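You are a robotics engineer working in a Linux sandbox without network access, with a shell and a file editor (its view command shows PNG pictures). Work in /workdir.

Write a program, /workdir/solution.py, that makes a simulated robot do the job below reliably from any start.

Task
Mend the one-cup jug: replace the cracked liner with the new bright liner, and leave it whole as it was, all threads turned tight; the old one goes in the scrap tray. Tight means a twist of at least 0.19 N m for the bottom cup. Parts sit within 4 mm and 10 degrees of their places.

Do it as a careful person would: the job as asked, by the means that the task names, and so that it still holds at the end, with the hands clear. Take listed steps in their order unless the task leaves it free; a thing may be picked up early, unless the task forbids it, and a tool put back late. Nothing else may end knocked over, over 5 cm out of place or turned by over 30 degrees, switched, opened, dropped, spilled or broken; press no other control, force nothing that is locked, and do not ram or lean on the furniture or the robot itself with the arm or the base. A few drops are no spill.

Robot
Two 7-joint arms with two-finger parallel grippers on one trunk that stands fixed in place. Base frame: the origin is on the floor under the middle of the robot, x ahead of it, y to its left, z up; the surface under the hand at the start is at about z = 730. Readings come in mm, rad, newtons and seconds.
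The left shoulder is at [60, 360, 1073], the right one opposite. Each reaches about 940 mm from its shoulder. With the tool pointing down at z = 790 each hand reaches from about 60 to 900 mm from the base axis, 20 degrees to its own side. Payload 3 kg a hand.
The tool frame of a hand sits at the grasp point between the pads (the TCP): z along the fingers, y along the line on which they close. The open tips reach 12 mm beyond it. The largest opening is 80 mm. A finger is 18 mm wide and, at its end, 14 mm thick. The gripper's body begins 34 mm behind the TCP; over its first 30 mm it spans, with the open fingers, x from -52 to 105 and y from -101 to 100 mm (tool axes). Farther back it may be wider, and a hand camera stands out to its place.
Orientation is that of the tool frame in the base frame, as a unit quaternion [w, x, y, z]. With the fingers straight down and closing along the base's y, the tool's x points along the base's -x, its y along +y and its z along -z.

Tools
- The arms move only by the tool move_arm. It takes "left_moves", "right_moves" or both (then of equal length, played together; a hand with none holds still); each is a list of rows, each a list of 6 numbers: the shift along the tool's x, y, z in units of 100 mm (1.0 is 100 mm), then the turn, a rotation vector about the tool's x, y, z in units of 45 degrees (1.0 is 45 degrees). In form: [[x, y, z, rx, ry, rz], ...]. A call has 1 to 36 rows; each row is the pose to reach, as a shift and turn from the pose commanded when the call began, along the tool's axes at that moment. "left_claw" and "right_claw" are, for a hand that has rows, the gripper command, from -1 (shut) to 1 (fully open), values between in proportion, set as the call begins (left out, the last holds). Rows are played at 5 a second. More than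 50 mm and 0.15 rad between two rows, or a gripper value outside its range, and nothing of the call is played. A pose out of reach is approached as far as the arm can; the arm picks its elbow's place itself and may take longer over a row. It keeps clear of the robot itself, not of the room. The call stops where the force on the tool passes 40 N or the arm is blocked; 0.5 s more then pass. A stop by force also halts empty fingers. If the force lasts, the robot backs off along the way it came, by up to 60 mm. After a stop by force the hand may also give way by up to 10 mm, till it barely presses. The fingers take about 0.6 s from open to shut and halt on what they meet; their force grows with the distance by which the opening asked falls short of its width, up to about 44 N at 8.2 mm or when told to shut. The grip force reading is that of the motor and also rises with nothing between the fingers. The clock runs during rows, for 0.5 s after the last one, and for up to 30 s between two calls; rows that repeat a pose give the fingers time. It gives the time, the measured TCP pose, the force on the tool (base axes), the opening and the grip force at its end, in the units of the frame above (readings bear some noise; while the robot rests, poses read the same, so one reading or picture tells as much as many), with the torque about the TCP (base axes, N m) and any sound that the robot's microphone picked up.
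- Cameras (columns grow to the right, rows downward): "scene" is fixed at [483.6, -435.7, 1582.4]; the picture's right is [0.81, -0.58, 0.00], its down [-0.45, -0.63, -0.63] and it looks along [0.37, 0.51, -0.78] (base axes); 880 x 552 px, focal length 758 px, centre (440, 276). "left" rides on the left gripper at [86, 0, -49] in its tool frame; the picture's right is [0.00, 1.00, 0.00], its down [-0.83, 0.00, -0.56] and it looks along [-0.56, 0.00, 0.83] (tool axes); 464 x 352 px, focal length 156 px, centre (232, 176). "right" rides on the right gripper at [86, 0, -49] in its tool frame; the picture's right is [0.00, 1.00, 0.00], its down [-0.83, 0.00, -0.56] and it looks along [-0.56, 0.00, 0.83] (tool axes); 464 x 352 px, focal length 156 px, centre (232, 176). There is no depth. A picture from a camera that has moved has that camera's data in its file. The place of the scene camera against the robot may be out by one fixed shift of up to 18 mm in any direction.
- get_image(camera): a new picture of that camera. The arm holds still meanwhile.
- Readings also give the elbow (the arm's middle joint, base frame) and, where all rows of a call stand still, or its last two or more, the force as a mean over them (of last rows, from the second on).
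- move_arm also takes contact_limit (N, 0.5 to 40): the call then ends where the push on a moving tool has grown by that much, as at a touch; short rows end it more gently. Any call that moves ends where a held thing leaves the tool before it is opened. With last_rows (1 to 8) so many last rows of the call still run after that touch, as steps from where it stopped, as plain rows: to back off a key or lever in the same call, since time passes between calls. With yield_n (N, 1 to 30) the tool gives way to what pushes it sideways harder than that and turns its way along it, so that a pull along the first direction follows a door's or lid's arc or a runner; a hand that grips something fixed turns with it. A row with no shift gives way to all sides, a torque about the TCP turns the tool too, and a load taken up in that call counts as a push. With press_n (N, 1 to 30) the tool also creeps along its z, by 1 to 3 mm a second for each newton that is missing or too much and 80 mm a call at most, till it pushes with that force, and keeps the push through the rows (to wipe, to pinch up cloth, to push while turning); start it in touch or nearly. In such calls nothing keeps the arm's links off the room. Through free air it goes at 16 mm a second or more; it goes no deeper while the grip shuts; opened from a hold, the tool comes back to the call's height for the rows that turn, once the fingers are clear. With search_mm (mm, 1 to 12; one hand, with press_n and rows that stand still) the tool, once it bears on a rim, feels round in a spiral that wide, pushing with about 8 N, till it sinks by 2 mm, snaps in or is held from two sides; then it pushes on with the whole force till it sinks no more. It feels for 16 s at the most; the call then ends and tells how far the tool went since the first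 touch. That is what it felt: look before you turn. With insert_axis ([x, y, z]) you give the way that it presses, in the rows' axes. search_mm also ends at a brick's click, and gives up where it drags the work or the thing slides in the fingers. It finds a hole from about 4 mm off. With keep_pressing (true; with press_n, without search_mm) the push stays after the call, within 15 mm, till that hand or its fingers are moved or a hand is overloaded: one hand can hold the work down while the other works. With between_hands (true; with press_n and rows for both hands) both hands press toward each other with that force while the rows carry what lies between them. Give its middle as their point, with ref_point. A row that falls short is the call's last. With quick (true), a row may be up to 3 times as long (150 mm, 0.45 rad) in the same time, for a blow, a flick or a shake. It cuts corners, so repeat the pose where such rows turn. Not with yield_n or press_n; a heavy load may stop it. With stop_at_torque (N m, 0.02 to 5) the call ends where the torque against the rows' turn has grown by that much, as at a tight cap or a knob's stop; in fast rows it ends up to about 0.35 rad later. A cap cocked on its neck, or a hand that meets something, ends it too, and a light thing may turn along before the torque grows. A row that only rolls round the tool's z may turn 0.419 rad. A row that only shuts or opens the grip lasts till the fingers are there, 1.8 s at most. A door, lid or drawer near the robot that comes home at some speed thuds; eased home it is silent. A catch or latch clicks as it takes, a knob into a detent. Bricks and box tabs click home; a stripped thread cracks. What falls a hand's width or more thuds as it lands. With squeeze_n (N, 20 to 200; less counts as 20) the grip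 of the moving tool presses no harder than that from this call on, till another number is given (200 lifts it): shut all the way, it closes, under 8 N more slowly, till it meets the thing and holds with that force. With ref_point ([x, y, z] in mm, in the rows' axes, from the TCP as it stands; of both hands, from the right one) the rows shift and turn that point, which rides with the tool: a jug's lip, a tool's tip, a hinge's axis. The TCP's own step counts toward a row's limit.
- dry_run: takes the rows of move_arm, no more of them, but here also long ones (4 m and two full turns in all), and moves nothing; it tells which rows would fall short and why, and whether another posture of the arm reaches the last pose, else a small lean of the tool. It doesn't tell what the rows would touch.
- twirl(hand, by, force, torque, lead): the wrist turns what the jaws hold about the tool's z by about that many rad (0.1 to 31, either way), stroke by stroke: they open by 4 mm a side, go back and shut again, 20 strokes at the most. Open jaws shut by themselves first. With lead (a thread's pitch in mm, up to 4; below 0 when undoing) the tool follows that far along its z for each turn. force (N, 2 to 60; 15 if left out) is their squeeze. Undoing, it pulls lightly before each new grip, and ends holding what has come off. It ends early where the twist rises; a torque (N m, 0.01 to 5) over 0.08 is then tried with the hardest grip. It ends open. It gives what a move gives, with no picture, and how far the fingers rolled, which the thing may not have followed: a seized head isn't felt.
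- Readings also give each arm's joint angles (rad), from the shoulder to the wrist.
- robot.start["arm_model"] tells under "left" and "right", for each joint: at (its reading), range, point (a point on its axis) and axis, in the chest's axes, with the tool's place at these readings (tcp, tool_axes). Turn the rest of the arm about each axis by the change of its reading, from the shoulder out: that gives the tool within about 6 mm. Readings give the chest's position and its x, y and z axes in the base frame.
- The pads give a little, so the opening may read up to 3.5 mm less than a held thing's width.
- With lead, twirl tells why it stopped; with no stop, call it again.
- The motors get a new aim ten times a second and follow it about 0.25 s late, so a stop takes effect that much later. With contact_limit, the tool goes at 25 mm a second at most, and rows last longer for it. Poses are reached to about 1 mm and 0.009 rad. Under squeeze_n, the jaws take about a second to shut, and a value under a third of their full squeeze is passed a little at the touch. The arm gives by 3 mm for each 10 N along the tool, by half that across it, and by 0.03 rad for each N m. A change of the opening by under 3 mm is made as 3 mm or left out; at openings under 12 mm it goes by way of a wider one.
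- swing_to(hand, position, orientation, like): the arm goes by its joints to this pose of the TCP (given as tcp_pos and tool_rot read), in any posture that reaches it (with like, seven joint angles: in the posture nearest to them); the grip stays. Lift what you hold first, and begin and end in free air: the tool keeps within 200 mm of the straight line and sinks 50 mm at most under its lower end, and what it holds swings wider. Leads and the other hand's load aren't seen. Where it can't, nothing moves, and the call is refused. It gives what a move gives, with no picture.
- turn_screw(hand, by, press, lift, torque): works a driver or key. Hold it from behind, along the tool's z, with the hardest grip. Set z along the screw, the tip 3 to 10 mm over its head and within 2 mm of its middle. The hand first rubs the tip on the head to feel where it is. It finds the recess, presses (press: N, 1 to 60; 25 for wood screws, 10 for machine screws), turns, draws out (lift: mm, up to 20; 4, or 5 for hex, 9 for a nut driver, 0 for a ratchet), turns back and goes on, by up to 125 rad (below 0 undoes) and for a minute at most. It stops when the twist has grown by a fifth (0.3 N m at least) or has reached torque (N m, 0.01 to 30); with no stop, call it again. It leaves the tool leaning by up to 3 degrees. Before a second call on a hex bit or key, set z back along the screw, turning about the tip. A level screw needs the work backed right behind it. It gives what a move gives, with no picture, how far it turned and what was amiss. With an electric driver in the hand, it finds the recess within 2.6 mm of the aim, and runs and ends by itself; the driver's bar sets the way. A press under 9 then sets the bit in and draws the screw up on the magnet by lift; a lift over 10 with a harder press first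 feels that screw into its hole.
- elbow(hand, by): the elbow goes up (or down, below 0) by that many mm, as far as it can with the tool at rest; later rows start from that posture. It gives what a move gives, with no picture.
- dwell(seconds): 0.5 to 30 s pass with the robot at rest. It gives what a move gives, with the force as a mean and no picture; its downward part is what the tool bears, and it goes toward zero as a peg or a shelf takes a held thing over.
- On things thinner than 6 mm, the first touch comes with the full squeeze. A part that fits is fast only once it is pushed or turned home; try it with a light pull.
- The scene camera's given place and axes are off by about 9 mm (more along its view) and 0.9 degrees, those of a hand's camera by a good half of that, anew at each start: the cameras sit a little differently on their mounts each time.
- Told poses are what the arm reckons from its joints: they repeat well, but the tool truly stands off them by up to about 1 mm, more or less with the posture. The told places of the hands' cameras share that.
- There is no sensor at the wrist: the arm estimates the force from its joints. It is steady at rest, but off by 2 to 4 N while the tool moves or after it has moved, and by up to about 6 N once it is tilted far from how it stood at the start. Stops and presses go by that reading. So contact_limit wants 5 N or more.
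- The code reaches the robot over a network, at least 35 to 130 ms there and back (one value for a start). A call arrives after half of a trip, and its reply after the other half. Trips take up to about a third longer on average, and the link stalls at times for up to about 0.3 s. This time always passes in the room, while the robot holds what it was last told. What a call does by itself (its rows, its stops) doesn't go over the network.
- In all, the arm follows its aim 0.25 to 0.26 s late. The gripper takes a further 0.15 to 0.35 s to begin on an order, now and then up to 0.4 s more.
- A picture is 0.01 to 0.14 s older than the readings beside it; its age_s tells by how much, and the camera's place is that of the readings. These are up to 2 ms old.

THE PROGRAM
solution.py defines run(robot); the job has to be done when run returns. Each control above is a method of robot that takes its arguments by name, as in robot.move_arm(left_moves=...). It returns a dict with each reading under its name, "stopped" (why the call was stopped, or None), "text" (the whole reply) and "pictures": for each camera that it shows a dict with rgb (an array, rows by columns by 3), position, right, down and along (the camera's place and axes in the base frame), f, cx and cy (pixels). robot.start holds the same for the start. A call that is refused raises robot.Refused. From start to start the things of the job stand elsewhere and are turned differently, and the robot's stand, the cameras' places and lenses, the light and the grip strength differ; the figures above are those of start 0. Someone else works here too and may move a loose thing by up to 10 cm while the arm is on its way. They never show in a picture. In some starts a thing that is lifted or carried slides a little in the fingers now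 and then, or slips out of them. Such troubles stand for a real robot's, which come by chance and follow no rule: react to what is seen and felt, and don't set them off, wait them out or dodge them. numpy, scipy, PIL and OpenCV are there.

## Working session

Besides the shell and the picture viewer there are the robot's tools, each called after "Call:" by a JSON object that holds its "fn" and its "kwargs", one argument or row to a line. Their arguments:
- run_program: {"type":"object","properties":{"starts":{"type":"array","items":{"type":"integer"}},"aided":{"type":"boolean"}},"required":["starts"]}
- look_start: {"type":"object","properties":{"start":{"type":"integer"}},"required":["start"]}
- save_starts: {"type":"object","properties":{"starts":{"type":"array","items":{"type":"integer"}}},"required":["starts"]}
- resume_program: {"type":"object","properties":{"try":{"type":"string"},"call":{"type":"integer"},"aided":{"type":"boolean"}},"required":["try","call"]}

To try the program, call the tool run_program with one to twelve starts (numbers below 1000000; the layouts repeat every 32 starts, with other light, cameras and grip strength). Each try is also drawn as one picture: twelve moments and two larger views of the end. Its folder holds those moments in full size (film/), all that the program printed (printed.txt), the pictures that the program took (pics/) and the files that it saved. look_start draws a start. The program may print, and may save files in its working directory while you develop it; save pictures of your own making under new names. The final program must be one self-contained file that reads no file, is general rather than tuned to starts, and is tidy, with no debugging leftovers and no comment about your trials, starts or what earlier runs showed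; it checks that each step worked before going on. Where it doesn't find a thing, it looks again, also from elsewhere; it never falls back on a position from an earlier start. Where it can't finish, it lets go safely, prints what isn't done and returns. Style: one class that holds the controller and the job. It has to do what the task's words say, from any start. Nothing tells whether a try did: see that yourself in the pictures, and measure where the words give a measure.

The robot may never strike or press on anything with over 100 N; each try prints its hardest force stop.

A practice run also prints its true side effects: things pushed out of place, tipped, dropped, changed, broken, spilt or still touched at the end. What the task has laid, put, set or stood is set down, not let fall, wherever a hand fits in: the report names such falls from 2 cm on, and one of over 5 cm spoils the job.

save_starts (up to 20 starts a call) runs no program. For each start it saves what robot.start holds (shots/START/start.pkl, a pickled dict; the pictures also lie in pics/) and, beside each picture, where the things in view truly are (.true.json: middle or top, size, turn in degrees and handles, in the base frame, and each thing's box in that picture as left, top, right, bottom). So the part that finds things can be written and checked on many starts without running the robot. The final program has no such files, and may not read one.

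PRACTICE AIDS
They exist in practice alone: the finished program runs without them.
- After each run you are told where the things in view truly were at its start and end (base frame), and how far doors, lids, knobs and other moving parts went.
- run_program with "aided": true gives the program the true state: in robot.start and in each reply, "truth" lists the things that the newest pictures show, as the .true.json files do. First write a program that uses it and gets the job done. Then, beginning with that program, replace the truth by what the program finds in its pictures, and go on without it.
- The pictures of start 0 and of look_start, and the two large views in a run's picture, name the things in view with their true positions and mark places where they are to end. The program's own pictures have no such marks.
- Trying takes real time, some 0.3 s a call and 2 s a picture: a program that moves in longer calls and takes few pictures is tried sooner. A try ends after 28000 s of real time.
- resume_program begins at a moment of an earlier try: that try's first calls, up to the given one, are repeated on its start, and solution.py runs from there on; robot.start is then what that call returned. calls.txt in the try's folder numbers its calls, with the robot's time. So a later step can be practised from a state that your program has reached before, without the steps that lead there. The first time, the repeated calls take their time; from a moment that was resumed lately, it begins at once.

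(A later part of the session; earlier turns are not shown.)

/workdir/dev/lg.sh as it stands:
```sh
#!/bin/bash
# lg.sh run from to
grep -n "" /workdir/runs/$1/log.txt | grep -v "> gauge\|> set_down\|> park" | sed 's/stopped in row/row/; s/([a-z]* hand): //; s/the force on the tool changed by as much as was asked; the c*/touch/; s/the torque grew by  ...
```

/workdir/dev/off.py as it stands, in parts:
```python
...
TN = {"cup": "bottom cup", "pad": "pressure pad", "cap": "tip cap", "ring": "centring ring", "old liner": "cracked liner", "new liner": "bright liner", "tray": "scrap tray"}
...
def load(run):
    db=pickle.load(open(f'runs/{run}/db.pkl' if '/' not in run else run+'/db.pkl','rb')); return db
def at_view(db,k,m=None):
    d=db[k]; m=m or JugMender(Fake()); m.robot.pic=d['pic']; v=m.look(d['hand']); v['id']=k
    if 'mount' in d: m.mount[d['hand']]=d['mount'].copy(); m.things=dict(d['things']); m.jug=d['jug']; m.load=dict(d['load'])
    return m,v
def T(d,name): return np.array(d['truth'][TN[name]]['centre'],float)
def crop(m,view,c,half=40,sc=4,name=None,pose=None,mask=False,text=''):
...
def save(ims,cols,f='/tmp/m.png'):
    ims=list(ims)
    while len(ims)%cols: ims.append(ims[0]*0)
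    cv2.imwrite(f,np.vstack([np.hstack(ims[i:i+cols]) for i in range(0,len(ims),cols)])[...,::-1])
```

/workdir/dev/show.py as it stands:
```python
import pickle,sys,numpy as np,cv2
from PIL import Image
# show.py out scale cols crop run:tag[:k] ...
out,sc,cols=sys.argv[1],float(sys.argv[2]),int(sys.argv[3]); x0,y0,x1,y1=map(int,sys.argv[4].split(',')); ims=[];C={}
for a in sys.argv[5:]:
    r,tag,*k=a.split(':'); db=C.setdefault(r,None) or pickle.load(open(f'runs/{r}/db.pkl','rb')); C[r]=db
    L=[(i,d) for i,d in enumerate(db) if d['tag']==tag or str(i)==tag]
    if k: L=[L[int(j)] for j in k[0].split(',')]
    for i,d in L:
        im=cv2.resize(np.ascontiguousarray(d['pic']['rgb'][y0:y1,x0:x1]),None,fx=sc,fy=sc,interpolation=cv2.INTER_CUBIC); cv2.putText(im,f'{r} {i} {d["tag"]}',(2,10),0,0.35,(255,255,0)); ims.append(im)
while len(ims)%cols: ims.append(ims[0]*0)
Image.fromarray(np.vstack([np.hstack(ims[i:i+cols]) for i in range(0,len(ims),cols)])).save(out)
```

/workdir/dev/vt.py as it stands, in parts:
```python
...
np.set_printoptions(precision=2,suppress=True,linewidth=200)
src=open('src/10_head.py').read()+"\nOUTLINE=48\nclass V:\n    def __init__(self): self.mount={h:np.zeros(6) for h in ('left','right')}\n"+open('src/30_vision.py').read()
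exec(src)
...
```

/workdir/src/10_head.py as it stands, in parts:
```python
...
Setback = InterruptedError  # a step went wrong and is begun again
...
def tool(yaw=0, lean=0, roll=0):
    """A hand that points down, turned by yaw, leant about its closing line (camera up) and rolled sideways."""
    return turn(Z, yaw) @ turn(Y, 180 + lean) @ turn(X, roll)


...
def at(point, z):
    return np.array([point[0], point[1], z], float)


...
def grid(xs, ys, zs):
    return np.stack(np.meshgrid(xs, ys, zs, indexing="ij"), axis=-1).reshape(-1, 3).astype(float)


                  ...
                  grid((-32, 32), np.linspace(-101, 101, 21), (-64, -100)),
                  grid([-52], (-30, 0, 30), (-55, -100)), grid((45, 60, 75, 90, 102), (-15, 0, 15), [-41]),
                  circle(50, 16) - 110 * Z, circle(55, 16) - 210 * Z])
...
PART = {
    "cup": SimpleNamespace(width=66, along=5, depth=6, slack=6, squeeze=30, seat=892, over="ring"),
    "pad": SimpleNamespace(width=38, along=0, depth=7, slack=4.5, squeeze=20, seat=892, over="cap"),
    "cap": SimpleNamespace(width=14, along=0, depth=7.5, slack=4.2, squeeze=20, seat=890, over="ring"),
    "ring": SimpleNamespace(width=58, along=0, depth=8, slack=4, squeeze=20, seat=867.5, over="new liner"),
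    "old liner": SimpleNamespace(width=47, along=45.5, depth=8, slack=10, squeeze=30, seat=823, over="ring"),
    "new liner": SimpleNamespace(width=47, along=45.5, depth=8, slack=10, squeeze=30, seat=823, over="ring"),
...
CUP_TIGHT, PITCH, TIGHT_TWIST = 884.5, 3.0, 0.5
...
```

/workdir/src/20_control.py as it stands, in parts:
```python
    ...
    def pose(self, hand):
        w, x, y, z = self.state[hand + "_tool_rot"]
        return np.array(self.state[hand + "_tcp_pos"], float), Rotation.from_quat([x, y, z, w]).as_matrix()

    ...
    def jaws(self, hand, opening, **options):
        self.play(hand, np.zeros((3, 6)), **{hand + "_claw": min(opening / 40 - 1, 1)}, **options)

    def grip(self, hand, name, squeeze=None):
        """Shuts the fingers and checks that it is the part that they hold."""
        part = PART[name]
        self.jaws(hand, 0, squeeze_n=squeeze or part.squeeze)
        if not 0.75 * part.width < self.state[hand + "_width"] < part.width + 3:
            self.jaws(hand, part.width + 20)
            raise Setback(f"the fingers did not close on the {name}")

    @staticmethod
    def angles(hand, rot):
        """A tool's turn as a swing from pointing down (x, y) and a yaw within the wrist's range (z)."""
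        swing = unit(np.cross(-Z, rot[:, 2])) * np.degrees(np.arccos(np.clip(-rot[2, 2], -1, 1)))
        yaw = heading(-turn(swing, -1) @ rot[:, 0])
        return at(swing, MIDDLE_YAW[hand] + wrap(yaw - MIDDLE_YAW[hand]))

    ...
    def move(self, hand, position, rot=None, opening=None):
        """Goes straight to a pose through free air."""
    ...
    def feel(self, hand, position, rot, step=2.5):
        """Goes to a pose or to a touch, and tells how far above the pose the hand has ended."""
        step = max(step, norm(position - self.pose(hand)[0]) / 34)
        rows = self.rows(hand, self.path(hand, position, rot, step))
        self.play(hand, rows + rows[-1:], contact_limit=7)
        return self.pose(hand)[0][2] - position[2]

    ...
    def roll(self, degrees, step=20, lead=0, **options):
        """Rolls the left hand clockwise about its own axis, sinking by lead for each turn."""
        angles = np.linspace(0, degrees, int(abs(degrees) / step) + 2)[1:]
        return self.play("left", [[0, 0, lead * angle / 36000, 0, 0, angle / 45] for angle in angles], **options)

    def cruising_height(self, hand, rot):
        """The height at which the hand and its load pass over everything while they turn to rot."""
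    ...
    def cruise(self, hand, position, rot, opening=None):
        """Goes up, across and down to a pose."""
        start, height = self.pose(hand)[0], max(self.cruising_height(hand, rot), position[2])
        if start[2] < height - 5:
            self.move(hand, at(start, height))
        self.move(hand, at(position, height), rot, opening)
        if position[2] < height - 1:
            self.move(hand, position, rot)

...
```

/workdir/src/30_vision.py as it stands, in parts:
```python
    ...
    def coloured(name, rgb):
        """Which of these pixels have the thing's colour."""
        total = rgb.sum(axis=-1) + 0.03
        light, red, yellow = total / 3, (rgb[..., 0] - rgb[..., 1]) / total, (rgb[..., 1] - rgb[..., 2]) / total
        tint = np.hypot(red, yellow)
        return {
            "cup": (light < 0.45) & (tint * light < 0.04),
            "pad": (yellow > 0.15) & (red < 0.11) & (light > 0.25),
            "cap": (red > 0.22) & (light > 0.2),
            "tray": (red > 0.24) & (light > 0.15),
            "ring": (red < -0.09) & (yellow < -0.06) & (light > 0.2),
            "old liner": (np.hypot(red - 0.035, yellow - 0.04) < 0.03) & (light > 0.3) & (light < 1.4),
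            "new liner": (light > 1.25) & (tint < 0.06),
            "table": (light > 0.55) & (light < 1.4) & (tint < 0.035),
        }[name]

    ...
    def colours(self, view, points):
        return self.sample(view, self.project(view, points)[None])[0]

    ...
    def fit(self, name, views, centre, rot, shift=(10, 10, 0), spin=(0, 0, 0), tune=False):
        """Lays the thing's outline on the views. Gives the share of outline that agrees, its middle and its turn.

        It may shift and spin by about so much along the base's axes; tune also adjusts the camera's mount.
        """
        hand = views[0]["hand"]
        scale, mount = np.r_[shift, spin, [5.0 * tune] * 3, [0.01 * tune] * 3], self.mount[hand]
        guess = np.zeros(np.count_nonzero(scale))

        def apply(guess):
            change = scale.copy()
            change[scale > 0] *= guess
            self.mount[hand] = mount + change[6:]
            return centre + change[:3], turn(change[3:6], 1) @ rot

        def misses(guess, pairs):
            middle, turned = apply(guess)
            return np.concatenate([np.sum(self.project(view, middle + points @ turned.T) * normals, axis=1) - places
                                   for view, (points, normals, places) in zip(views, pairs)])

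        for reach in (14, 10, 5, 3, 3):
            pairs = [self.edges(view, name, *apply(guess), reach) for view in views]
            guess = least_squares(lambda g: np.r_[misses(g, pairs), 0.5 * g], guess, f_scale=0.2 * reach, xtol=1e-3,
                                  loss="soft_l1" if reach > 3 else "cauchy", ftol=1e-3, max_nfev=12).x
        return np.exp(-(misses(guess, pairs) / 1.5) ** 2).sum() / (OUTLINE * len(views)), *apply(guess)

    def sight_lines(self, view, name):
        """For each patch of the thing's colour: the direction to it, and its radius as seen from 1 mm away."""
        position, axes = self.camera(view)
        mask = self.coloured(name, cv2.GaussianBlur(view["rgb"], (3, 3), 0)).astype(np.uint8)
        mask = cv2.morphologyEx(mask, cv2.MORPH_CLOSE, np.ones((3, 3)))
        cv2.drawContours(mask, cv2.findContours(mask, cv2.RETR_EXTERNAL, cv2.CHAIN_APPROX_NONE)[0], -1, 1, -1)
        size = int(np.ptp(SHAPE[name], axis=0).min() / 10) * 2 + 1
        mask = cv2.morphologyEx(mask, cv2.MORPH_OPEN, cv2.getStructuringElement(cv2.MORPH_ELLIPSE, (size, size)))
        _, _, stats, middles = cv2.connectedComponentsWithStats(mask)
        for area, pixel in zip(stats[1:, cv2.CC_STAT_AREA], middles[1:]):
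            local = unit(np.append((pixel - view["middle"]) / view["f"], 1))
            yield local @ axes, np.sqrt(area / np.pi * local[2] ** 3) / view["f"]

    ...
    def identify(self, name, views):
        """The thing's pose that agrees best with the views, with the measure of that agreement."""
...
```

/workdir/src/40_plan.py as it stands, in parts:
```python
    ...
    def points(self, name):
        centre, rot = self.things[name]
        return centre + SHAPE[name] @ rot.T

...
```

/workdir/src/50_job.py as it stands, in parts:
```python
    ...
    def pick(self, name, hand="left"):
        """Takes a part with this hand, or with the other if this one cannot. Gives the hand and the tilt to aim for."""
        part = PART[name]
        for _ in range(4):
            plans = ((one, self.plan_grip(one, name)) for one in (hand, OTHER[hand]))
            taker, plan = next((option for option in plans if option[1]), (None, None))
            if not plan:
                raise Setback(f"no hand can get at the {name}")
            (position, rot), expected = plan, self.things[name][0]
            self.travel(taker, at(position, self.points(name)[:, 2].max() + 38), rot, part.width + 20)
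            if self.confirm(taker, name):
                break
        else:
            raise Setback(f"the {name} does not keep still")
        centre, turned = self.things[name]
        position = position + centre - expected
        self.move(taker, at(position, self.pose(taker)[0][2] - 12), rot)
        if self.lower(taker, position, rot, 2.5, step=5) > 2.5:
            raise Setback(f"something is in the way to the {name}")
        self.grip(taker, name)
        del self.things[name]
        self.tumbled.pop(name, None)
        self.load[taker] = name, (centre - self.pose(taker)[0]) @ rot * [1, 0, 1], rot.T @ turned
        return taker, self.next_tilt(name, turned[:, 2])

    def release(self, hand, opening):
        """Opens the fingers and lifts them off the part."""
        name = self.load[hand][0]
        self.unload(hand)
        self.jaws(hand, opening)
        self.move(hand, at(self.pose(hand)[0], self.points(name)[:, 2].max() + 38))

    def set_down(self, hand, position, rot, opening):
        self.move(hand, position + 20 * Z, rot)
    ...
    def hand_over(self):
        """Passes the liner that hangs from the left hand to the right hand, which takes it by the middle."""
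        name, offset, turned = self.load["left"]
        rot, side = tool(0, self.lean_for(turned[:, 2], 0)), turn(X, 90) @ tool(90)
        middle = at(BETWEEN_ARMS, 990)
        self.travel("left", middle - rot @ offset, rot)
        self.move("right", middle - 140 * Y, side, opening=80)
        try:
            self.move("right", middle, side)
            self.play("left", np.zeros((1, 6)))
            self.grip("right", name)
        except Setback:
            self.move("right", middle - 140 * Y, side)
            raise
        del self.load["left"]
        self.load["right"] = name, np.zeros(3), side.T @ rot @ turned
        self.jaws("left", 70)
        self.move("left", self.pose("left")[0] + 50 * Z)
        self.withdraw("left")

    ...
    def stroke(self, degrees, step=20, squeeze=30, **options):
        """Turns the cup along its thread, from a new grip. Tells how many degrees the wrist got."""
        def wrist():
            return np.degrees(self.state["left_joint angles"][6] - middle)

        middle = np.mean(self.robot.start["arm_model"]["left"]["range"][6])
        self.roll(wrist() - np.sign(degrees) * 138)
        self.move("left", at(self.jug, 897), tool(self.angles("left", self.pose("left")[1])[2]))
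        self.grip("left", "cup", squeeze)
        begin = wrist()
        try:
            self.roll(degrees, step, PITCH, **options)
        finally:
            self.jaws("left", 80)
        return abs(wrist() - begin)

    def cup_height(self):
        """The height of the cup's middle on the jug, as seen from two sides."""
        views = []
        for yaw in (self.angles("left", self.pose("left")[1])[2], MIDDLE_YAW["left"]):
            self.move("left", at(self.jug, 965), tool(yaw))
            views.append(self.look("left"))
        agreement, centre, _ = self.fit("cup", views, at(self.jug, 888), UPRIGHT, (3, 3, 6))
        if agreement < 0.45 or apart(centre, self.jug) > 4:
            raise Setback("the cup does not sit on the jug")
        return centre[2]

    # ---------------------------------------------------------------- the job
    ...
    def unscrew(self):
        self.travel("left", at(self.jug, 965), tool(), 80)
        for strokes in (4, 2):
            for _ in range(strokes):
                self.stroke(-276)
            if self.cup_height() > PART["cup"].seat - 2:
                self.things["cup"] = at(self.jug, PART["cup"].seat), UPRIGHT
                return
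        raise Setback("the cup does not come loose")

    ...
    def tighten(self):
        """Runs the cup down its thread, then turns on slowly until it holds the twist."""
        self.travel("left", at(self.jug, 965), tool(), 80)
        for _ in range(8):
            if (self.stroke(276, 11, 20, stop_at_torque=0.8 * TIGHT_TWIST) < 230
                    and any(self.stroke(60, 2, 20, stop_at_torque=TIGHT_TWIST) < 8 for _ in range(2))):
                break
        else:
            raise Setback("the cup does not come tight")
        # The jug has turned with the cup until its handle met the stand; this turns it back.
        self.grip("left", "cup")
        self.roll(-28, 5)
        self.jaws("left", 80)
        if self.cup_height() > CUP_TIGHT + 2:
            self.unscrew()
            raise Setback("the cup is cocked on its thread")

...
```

```bash
cd /workdir; dev/lg.sh 036_start7 30 146 | grep "plan_park\|identify\|plan_grip left cap\|feel left .53"; python3 dev/show.py /tmp/m.png 1.5 3 82,20,382,300 036_start7:39 036_start19:27 036_start19:28 036_start19:30 036_start19:34 036_start28:30
```

```text
35: 117.7 # 78 0.3 -0.2 plan_parking left (([607.1, 90.3, 775.8]), ([ 0., -0., 0.]))
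49: 137.2 # 93 0.3 -0.2 plan_parking left (([667.4, 165.3, 745.2]), ([ 0., -0., 0.]))
57: 149.4 #101 0.1 -0.2 plan_grip left cap (([757.7, 30.3, 897.5]), ([ 0., -0., 0.]))
63: 157.7 #108 0.3 -0.2 plan_parking left (([532.5, 60.3, 744.2]), ([ 0., -0., 0.]))
68: 167.1 #113 0.3 -0.2 feel left [532.8, 60.7, 743.7] above 4.7
83: 221.5 #144 0.0 0.3 identify old liner [29, 30] q 0.33 [ 791.6 -257.4 757.5] axis [-0.4 -0.9 0. ] err [ -4.4 -10.4 -0.5] tt 90
84: 225.8 #148 0.0 0.6 identify old liner [31, 32] q 0.48 [ 793.5 -245.4 772.4] axis [ 0.5 0.8 -0.3] err [-2.5 1.6 14.4] tt 90
88: 234.6 #154 0.2 0.7 identify new liner [33, 34] q 0.60 [786.8 197.1 799. ] axis [0. 0. 1.] err [-1.2 -0.9 0. ] tt 0
109: 266.1 #177 0.4 0.7 plan_grip left cap (([533.1, 60.7, 743.9]), ([ 0., -0., 0.]))
113: 272.8 #182 0.5 0.7 feel left [534.3, 60.4, 753.1] above 9.2
115: 275.0 #184 0.5 0.7 feel left [534.4, 60.4, 753.1] above 9.2
121: 284.7 #190 0.2 0.4 identify tray [40, 41] q 0.80 [ 803.6 -250.8 747.5] axis [0. 0. 1.] err [-0.4 1.2 0.5] tt 0
123: 293.6 #196 0.4 0.9 identify cup [42, 43] q 0.89 [607.4 90.3 764.2] axis [0. 0. 1.] err [-0.6 0.3 0.2] tt 0
125: 297.0 #200 0.3 0.9 identify pad [44, 45] q 0.92 [667.2 165. 738. ] axis [0. 0. 1.] err [-0.8 -0. 0. ] tt 0
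127: 300.1 #204 0.4 0.9 identify cap [46, 47] q 0.87 [531.9 60.8 736. ] axis [0. 0. 1.] err [-1.1 -0.2 0. ] tt 0
134: 302.4 #207 0.4 0.9 plan_grip left cap (([531.9, 60.8, 743.9]), ([ 0., -0., 0.]))
137: 309.6 #212 0.5 0.9 feel left [534.1, 60.4, 744.8] above 0.9
```

View /tmp/m.png

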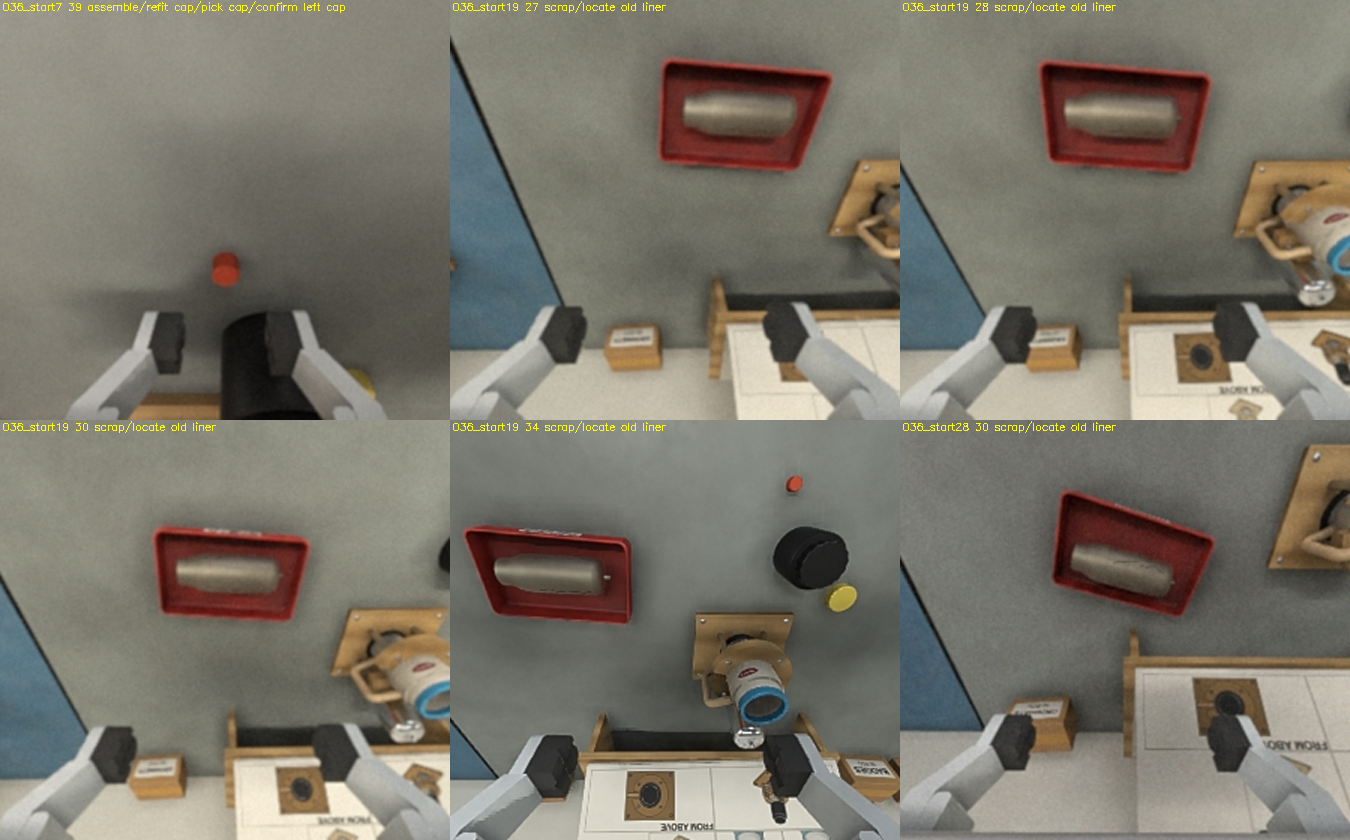

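```bash
cd /workdir; cat > dev/t6.py <<'E'
exec(open('dev/off.py').read())
ims=[]
def cls(rgb):
    total = rgb.sum(axis=-1) + 0.03
    light, red, yellow = total / 3, (rgb[..., 0] - rgb[..., 1]) / total, (rgb[..., 1] - rgb[..., 2]) / total
    return (red>0.008)&(red<0.13)&(yellow>0.015)&(yellow<0.085)&(red+yellow>0.04)&(light>0.25)
for r in sorted(glob.glob('runs/036_*'))[:10]:
    db=load(r); k=[k for k,d in enumerate(db) if d['tag']=='scrap/locate old liner'][1]
    m,v=at_view(db,k); c=T(db[k],'old liner'); ims.append(crop(m,v,c,half=50,sc=3,name='old liner',mask=True)); ims.append(crop(m,v,c,half=50,sc=3,mask=cls(v['rgb'])))
    a=np.radians(db[k]['truth']['cracked liner']['yaw']); d=np.array([np.cos(a),np.sin(a),0])
    rgb=m.colours(v,c+np.outer(np.arange(-24,25,6),d)); t=rgb.sum(1)+.03
    if len(ims)<9: print(np.c_[t/3,(rgb[:,0]-rgb[:,1])/t,(rgb[:,1]-rgb[:,2])/t].T.round(3))
save(ims,4)
db=load('028_start1'); print([(i,d['tag']) for i,d in enumerate(db)])
E
python3 dev/t6.py
```

```text
[[0.47 0.52 0.97 1.17 0.92 0.68 0.6  0.52 0.4 ]
 [0.18 0.06 0.03 0.03 0.03 0.04 0.04 0.06 0.13]
 [0.02 0.03 0.02 0.02 0.03 0.03 0.04 0.04 0.04]]
[[0.5  0.68 1.   1.25 0.96 0.75 0.68 0.54 0.32]
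 [0.08 0.04 0.03 0.03 0.03 0.03 0.04 0.08 0.25]
 [0.01 0.01 0.02 0.02 0.03 0.04 0.04 0.05 0.04]]
[[0.48 0.69 0.97 1.23 0.9  0.72 0.61 0.46 0.29]
 [0.09 0.04 0.03 0.02 0.03 0.03 0.04 0.09 0.29]
 [0.02 0.02 0.02 0.02 0.03 0.04 0.04 0.05 0.06]]
[[0.5  0.64 0.78 1.17 1.29 0.97 0.73 0.64 0.6 ]
 [0.2  0.07 0.04 0.03 0.02 0.03 0.03 0.05 0.07]
 [0.02 0.02 0.02 0.02 0.02 0.03 0.04 0.04 0.03]]
[(0, 'start'), (1, 'far'), (2, 'lying'), (3, 'lying'), (4, 'lying'), (5, 'lying'), (6, 'far'), (7, 'lying'), (8, 'lying'), (9, 'lying'), (10, 'lying')]
```

View /tmp/m.png

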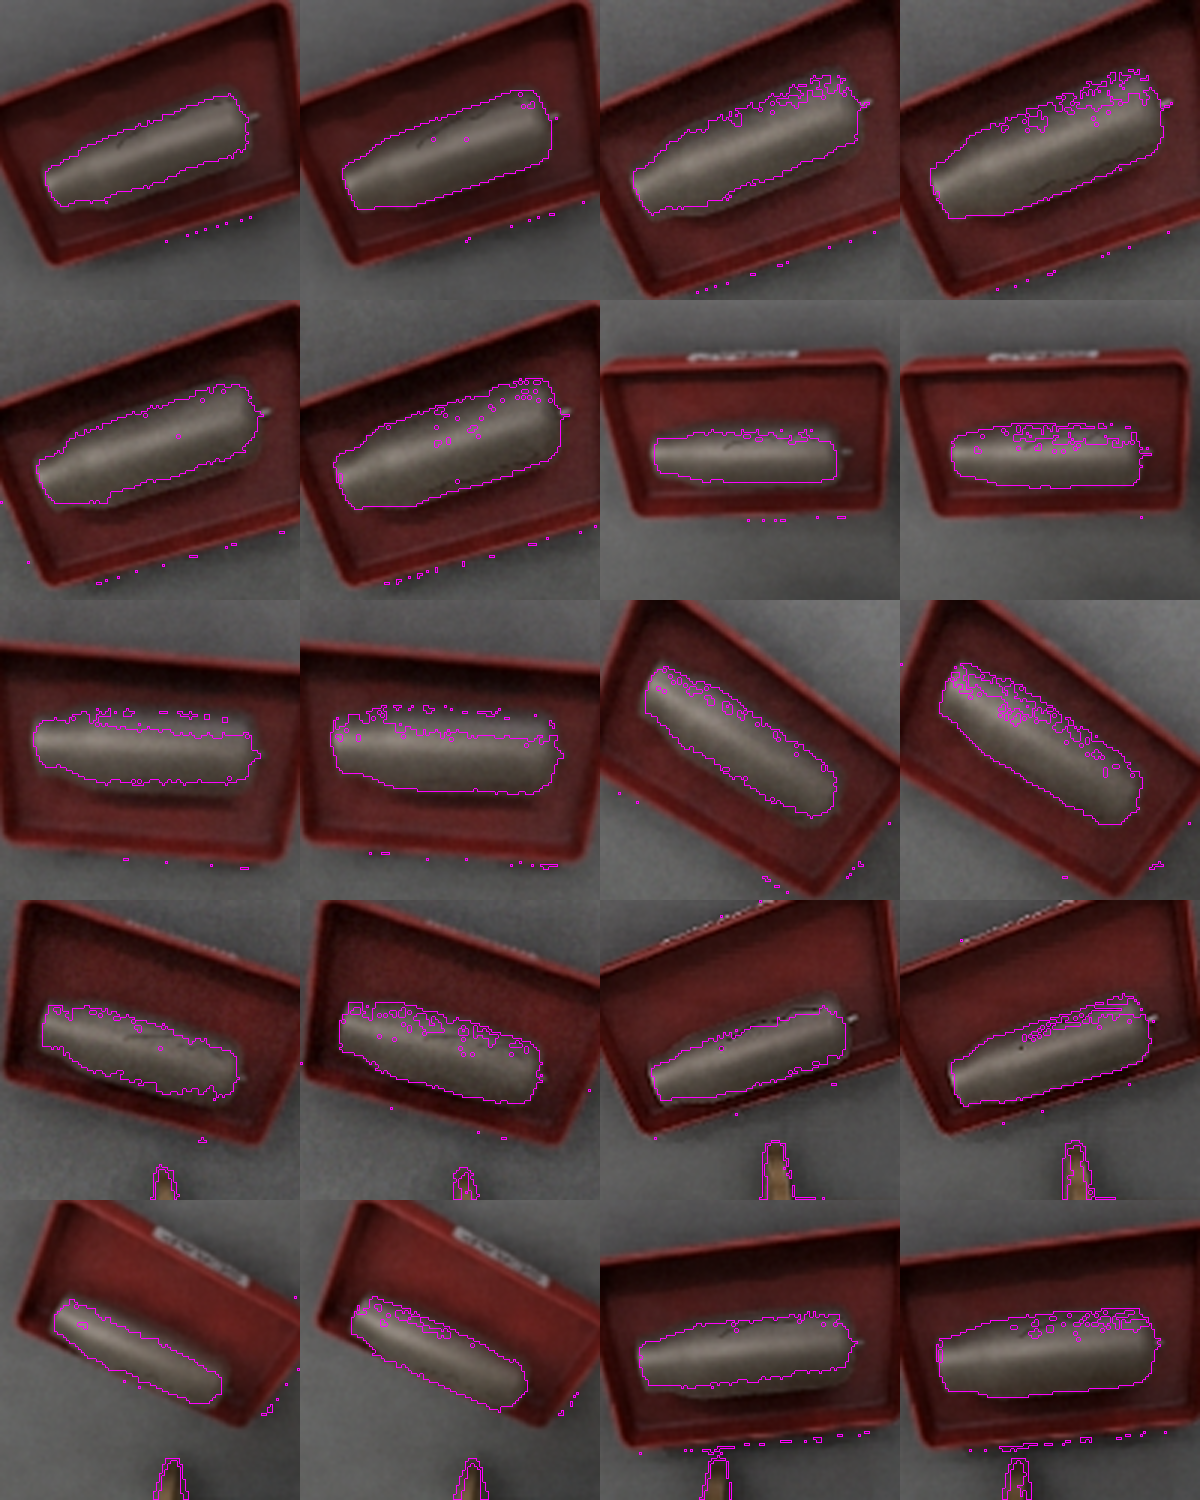

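```bash
cd /workdir; cat > dev/t6.py <<'E'
exec(open('dev/off.py').read())
ims=[]
db=load('028_start1')
for k in range(1,11):
    m,v=at_view(db,k); n='old liner' if k<6 else 'new liner'
    for n in ('old liner','new liner'):
        t=db[k]['truth'].get(TN[n]); 
        if t and t['tilt']>60 and TN[n] in db[k].get('seen',[TN[n]]):
            print(k,n,t['centre'],t['yaw'],db[k]['pose'][0].round())
            ims.append(crop(m,v,T(db[k],n),half=75,sc=2,text=f'{k} {n}'));ims.append(crop(m,v,T(db[k],n),half=75,sc=2,name=n,mask=True))
save(ims,6)
E
python3 dev/t6.py; cat runs/028_start1/solution.py | tail -32 | cut -c1-200
```

```text
2 old liner [590.0, -45.0, 754.0] 1.0 [ 591.   30. 1021.]
3 old liner [590.0, -45.0, 754.0] 1.0 [590. -45. 949.]
4 old liner [590.0, -45.0, 754.0] 1.0 [590. -45. 950.]
5 old liner [590.0, -45.0, 754.0] 1.0 [590. -45. 950.]
6 old liner [590.0, -45.0, 754.0] 1.0 [ 673.  218. 1040.]
7 old liner [590.0, -45.0, 754.0] 1.0 [ 590.  230. 1020.]
7 new liner [589.0, 300.0, 754.0] -180.0 [ 590.  230. 1020.]
8 old liner [590.0, -45.0, 754.0] 1.0 [589. 299. 951.]
8 new liner [589.0, 300.0, 754.0] -180.0 [589. 299. 951.]
9 old liner [590.0, -45.0, 754.0] 1.0 [589. 300. 950.]
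9 new liner [589.0, 300.0, 754.0] -180.0 [589. 300. 950.]
10 old liner [590.0, -45.0, 754.0] 1.0 [589. 300. 950.]
10 new liner [589.0, 300.0, 754.0] -180.0 [589. 300. 950.]
        r=s.note(s.r.move_arm(**a,**kw)); s.log(h,'go'); return r
    def grip(s,h,w,n=4,**kw):
        r=s.note(s.r.move_arm(**{h+'_moves':[[0]*6]*n,h+'_claw':max(-1,min(1,w/40-1))},**kw)); s.log(h,'grip'); return r
    def log(s,h,tag):
        r=s.s
        print(tag,h,'t',r['t'],r[h+'_tcp_pos'],r[h+'_tool_rot'],'F',r[h+'_ft_force'],'T',r[h+'_torque'],'w',r[h+'_width'],'g',r[h+'_grip_force'],'stop',r['stopped'],s.extra(r))
    def extra(s,r):
        return [l for l in r['text'].split('\n') if not l.startswith(('left','right','chest','t:'))]
    def pic(s,c):
        r=s.note(s.r.get_image(camera=c)); return r['pictures'][c]
    def showtruth(s):
        for t in s.truth.values(): print('   ',{k:v for k,v in t.items() if k!='box'})
    def T(s,*names):
        for n,t in s.truth.items():
            if any(k in n for k in names): print('   ',n,t.get('centre'),t.get('size'),'yaw',t.get('yaw'),'tilt',t.get('tilt'),t.get('foot_top_z'))
    def fine(s,h,p,R,**kw):
        s.go(h,p,R,hold=1,**kw)
def run(robot):
    s=B(robot); s.log=lambda *a:None; h='left'; db=[]
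    def pic(tag):
        r=s.note(robot.get_image(camera=h)); db.append(dict(tag=tag,hand=h,pic=r['pictures'][h],truth={k:dict(v) for k,v in s.truth.items()},pose=s.pose(h)))
    def drop(name,z):
        s.go(h,[*s.pose(h)[0][:2],1040],DOWN); c=np.array(s.truth[name]['centre'][:2]); s.go(h,[*c,1040],DOWN,claw=0.7,hold=1); pic('far'); c=np.array(s.truth[name]['centre'][:2])
        s.go(h,[*c,z+15],DOWN,hold=1); s.go(h,[*c,z],DOWN,hold=1); s.grip(h,0,squeeze_n=30); s.go(h,[*c,1020],DOWN,step=15); s.go(h,[590,230 if 'bright' in name else 30,1020],rx(-25 if 'bright' in nam
        r=s.grip(h,70,n=10); print(s.extra(r)); pic('lying'); s.T(name)
        c=np.array(s.truth[name]['centre'][:2])
        for a in (0,-90,-180):
            s.go(h,[*c,950],rz(a)@DOWN,hold=1); pic('lying')
        s.go(h,None,rz(-90)@DOWN); s.go(h,None,DOWN); s.T(name)
    pic('start')
    drop('cracked liner',885.5); drop('bright liner',855.5)
    pickle.dump(db,open('db.pkl','wb'))
```

View /tmp/m.png

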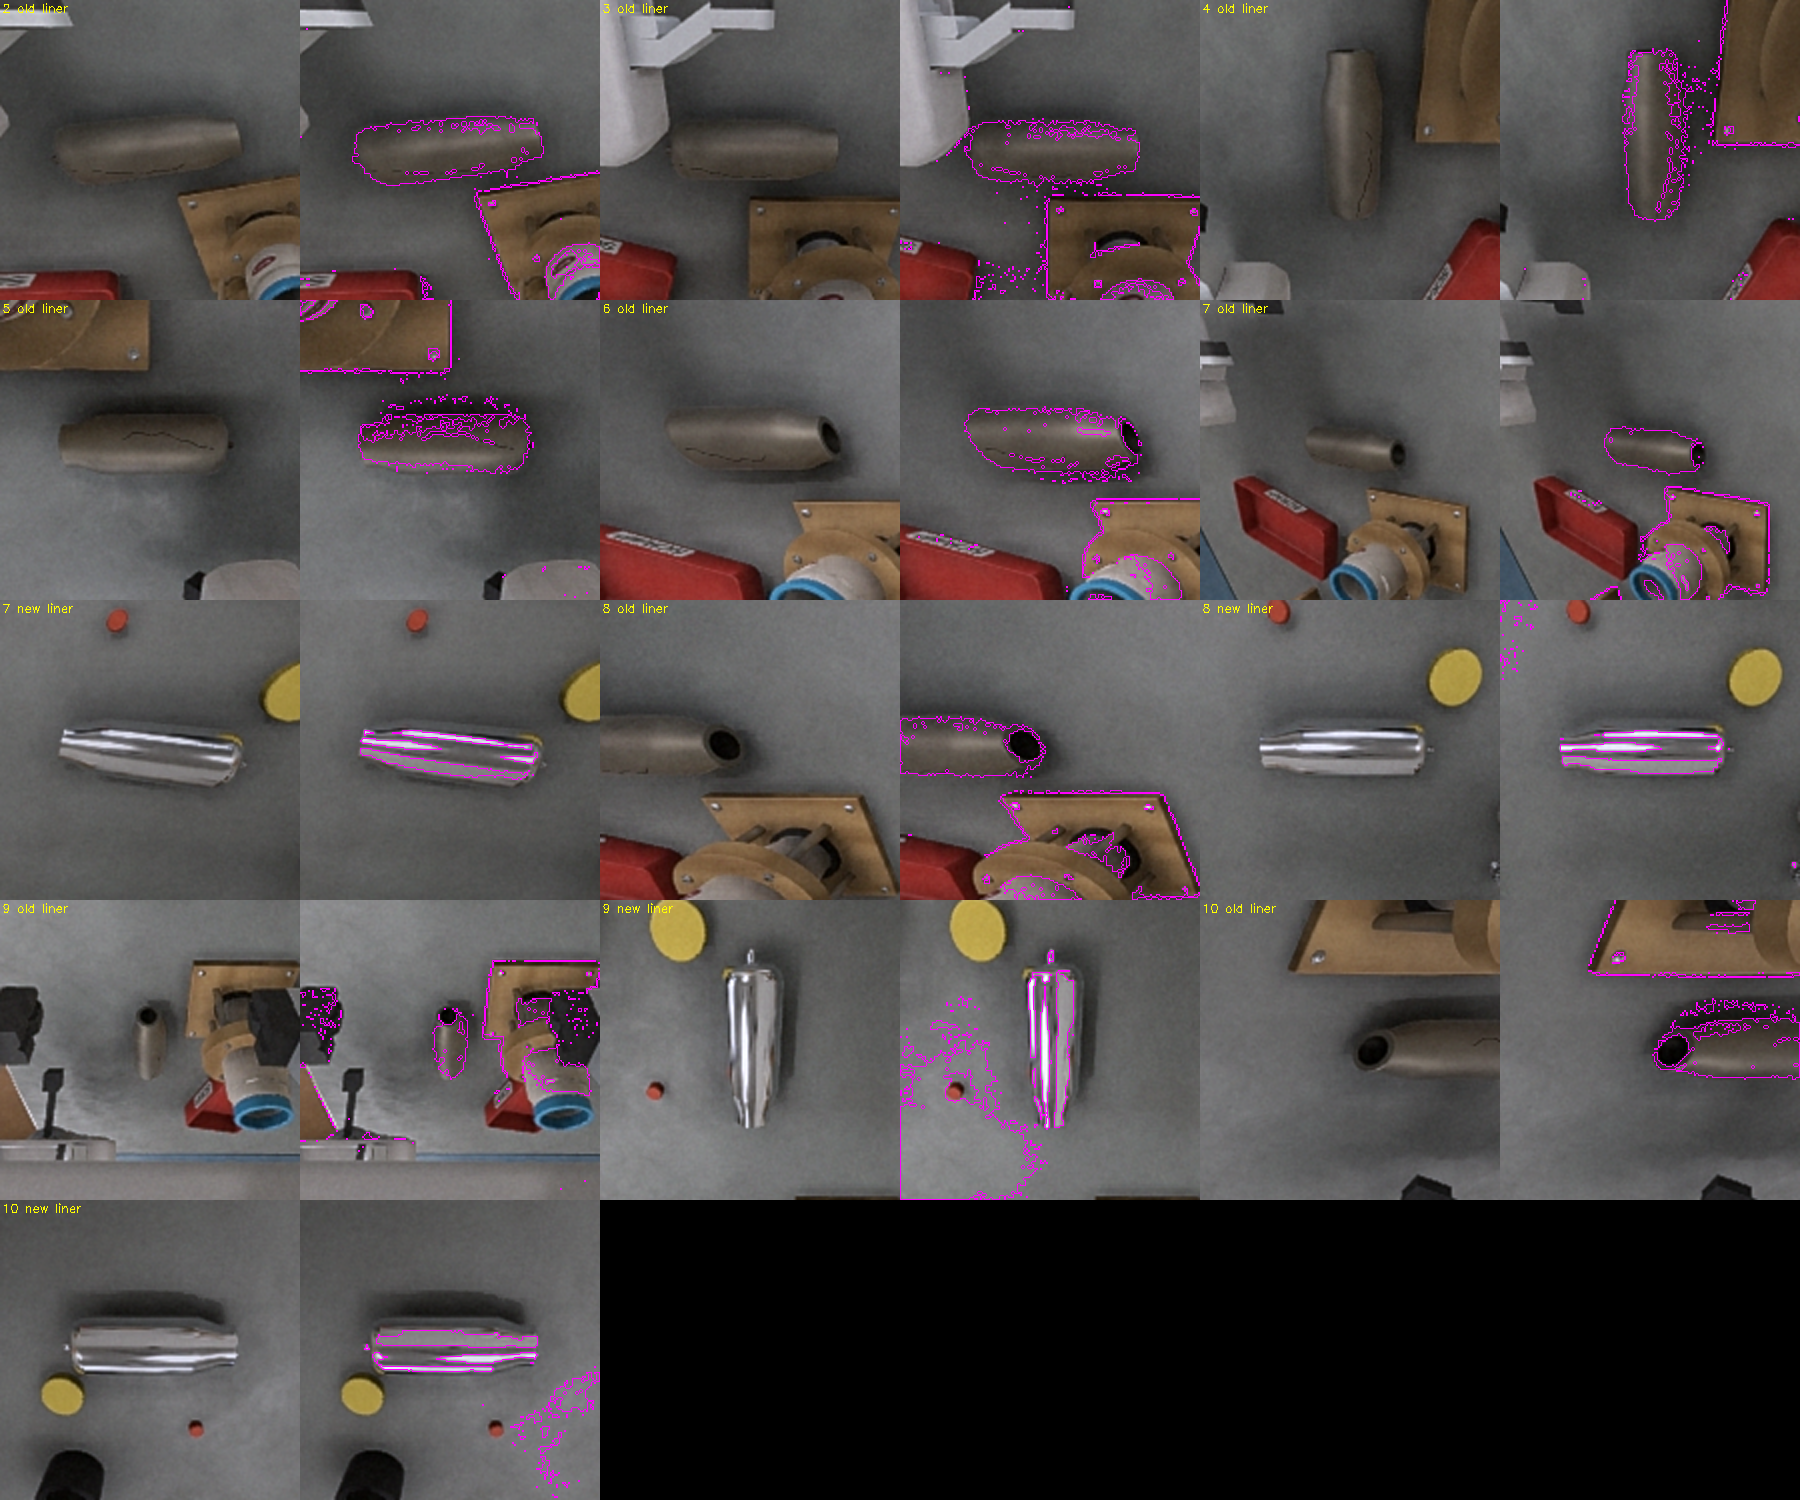

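```bash
cd /workdir; python3 - <<'E'
def sub(p,*pairs):
    s=open(p).read()
    for a,b in pairs:
        assert a in s,(p,a); s=s.replace(a,b)
    open(p,'w').write(s)
sub('src/30_vision.py',
('''(np.hypot(red - 0.035, yellow - 0.04) < 0.03) & (light > 0.3) & (light < 1.4)''','''(abs(red - 0.065) < 0.055) & (abs(yellow - 0.04) < 0.033) & (red + yellow > 0.04) & (light > 0.3)'''),
('''        return np.exp(-(misses(guess, pairs) / 1.5) ** 2).sum()''','''        blur = 3 if "liner" in name else 1.5  # a liner's edge mirrors what is round it
        return np.exp(-(misses(guess, pairs) / blur) ** 2).sum()'''),
('''        mask = cv2.morphologyEx(mask, cv2.MORPH_CLOSE, np.ones((3, 3)))
        cv2.drawContours(mask, cv2.findContours(mask, cv2.RETR_EXTERNAL, cv2.CHAIN_APPROX_NONE)[0], -1, 1, -1)
''','''        mask = cv2.morphologyEx(mask, cv2.MORPH_CLOSE, np.ones((5, 5) if name == "new liner" else (3, 3)))
        if "liner" not in name:
            cv2.drawContours(mask, cv2.findContours(mask, cv2.RETR_EXTERNAL, cv2.CHAIN_APPROX_NONE)[0], -1, 1, -1)
'''))
sub('src/10_head.py',
('grid([-52], (-30, 0, 30), (-55, -100))','grid((-52, -40), range(-40, 41, 20), (-43, -100))'),
('along=5, depth=6, slack=6, squeeze=30, seat=892','along=5, depth=0, slack=12, squeeze=30, seat=892'),
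('''"old liner": SimpleNamespace(width=47, along=45.5, depth=8, slack=10,''','''"old liner": SimpleNamespace(width=47, along=45.5, depth=8, slack=10,'''))
sub('src/20_control.py',
('''        """Shuts the fingers and checks that it is the part that they hold."""''','''        """Shuts the fingers and tells whether it is the part that they hold; if not, they open again."""'''),
('''        if not 0.75 * part.width < self.state[hand + "_width"] < part.width + 3:
            self.jaws(hand, part.width + 20)
            raise Setback(f"the fingers did not close on the {name}")
''','''        if 0.75 * part.width < self.state[hand + "_width"] < part.width + 3:
            return True
        self.jaws(hand, part.width + 20)
        return False
'''),
('''        start, height = self.pose(hand)[0], max(self.cruising_height(hand, rot), position[2])
        if start[2] < height - 5:
            self.move(hand, at(start, height))
        self.move(hand, at(position, height), rot, opening)
''','''        start, height = self.pose(hand)[0], self.cruising_height(hand, rot)
        if start[2] < height - 5:
            self.move(hand, at(start, height))
        self.move(hand, at(position, max(height, position[2])), rot, opening)
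'''))
sub('src/50_job.py',
('''        self.grip(taker, name)
''','''        if not self.grip(taker, name):
            self.move(taker, position + 1.5 * Z, rot)
            if not self.grip(taker, name):
                raise Setback(f"the fingers did not close on the {name}")
'''),
('''        self.jaws(hand, opening)
        self.move(hand, at(''','''        self.jaws(hand, opening)
        if name == "cup":  # its shoulder can catch on a pad, and comes free as the pad slides past
            self.feel(hand, at(self.pose(hand)[0], self.points(name)[:, 2].max() - 32), self.pose(hand)[1])
        self.move(hand, at('''),
('''            self.grip("right", name)
''','''            if not self.grip("right", name):
                raise Setback("the right hand did not get the liner")
'''),
('''        self.move("left", at(self.jug, 897), tool(self.angles("left", self.pose("left")[1])[2]))
        self.grip("left", "cup", squeeze)
''','''        height = self.things["cup"][0][2]
        self.move("left", at(self.jug, height + PART["cup"].along), tool(self.angles("left", self.pose("left")[1])[2]))
        if not self.grip("left", "cup", squeeze):
            raise Setback("the fingers did not close on the cup")
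'''),
('''        return abs(wrist() - begin)
''','''        turned = begin - wrist()
        self.things["cup"] = at(self.jug, np.clip(height - PITCH * turned / 360, CUP_TIGHT, PART["cup"].seat)), UPRIGHT
        return turned
'''),
('''        return centre[2]
''','''        self.things["cup"] = at(self.jug, np.clip(centre[2], CUP_TIGHT, PART["cup"].seat)), UPRIGHT
        return centre[2]
'''),
('''        for strokes in (4, 2):
            for _ in range(strokes):
                self.stroke(-276)
''','''        for strokes in (5, 2):
            for _ in range(strokes):
                self.stroke(-258)
'''),
('''        self.grip("left", "cup")
        self.roll(-28, 5)
''','''        if self.grip("left", "cup"):
            self.roll(-28, 5)
'''))
E
cat > dev/t7.py <<'E'
exec(open('dev/off.py').read())
for r in sorted(glob.glob('runs/03[56]_*')):
    db=load(r); K=[k for k,d in enumerate(db) if d['tag']=='scrap/locate old liner']; s=r[5:]
    for k in K[1:8:2]:
        m,v=at_view(db,k); v0=at_view(db,k-1)[1]; m.tumbled['old liner']=[]; t=time.time()
        q,c,R=m.identify('old liner',[v0,v]); a=np.radians(db[k]['truth']['cracked liner']['yaw'])
        s+=f" | {q:.2f} {(c-T(db[k],'old liner')).round()} {np.degrees(np.arcsin(R[:,2]@[np.cos(a),np.sin(a),0])):.0f} {R[2,2]:.1f} {time.time()-t:.1f}s"
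    print(s)
db=load('028_start1')
for n,K in (('old liner',(2,3,4,5)),('new liner',(7,8,9,10))):
  for a,b in itertools.combinations(K,2):
    m,v=at_view(db,a); v0=at_view(db,b)[1]; m.tumbled[n]=[]; m.jug=np.array([708,30,0.]); m.things['tray']=np.array([738,-228,747.]),UPRIGHT
    q,c,R=m.identify(n,[v0,v]); print(n,a,b,f'{q:.2f}',c-T(db[a],n),R[:,2])
E
python3 dev/t7.py
```

```text
035_start1 | 0.90 [ 1.  2. -0.] -1 0.0 0.5s
035_start2 | 0.79 [-1.  2. -0.] -1 0.0 0.5s | 0.86 [ 0. -0. -0.] -1 0.0 0.5s | 0.61 [-7. -3. -0.] 3 0.0 0.6s | 0.86 [ 0. -0.  6.] -2 0.1 0.5s
035_start4 | 0.86 [ 2. -1. -0.] 1 0.0 0.4s
036_start0 | 0.92 [ 0.  1. -0.] -0 0.0 0.5s
036_start12 | 0.90 [-2.  1. -0.] -1 0.0 0.5s | 0.88 [ 1. -1. -0.] -0 0.0 0.4s | 0.91 [-1.  2. -0.] -1 0.0 0.5s | 0.64 [-3.  1. 14.] 1 0.2 0.5s
036_start14 | 0.92 [-1.  1. -0.] -1 0.0 0.4s
036_start16 | 0.84 [ 3.  1. -0.] -1 0.0 0.5s | 0.78 [-1.  1. 10.] -5 0.2 0.5s | 0.78 [-5.  1. 15.] -5 0.2 0.5s | 0.79 [ 3.  1. -0.] -1 0.0 0.4s
036_start19 | 0.72 [-0.  2. -0.] -2 0.0 0.5s | 0.73 [ 1.  4. -0.] -2 0.0 0.5s | 0.36 [-10.  -8.  -0.] 0 0.0 0.5s | 0.82 [-2. -3.  8.] -4 0.2 0.5s
036_start22 | 0.89 [ 0. -1. -0.] -0 0.0 0.5s
036_start28 | 0.92 [ 3.  1. -0.] 0 0.0 0.4s
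036_start3 | 0.87 [1. 3. 0.] 1 0.0 0.4s
036_start31 | 0.79 [ 2. -2.  7.] 0 0.0 0.5s
036_start5 | 0.90 [ 1.  2. -0.] 1 0.0 0.5s
036_start7 | 0.87 [-1.  3. -0.] 1 0.0 0.5s | 0.91 [ 2.  2. -0.] 2 0.0 0.4s
036_start9 | 0.91 [ 0.  2. -0.] 0 0.0 0.5s
old liner 2 3 0.77 [ 1.74 -2.06 -9.79] [-0.02 -1.    0.  ]
old liner 2 4 0.74 [  0.55  -2.64 -12.02] [ 0.01 -1.    0.  ]
old liner 2 5 0.72 [  1.26  -0.9  -12.71] [ 0. -1.  0.]
old liner 3 4 0.72 [ 1.86 -2.61 -8.54] [-0. -1.  0.]
old liner 3 5 0.68 [  5.77  -0.56 -16.39] [-0.03 -1.    0.  ]
old liner 4 5 0.68 [  0.38  -2.4  -18.03] [ 0.01 -1.    0.  ]
new liner 7 8 0.33 [254.45  67.66  77.72] [-0.54 -0.84  0.08]
new liner 7 9 0.30 [271.02  72.77  64.58] [-0.49 -0.87  0.  ]
new liner 7 10 0.30 [271.02  72.77  64.58] [-0.49 -0.87  0.  ]
new liner 8 9 0.31 [ 237.55 -129.31  130.99] [-0.97  0.16  0.19]
new liner 8 10 0.27 [ 227.61 -125.68  134.06] [-0.95  0.17  0.26]
new liner 9 10 0.17 [162.19 -78.97 174.22] [-0.41  0.88  0.24]
```

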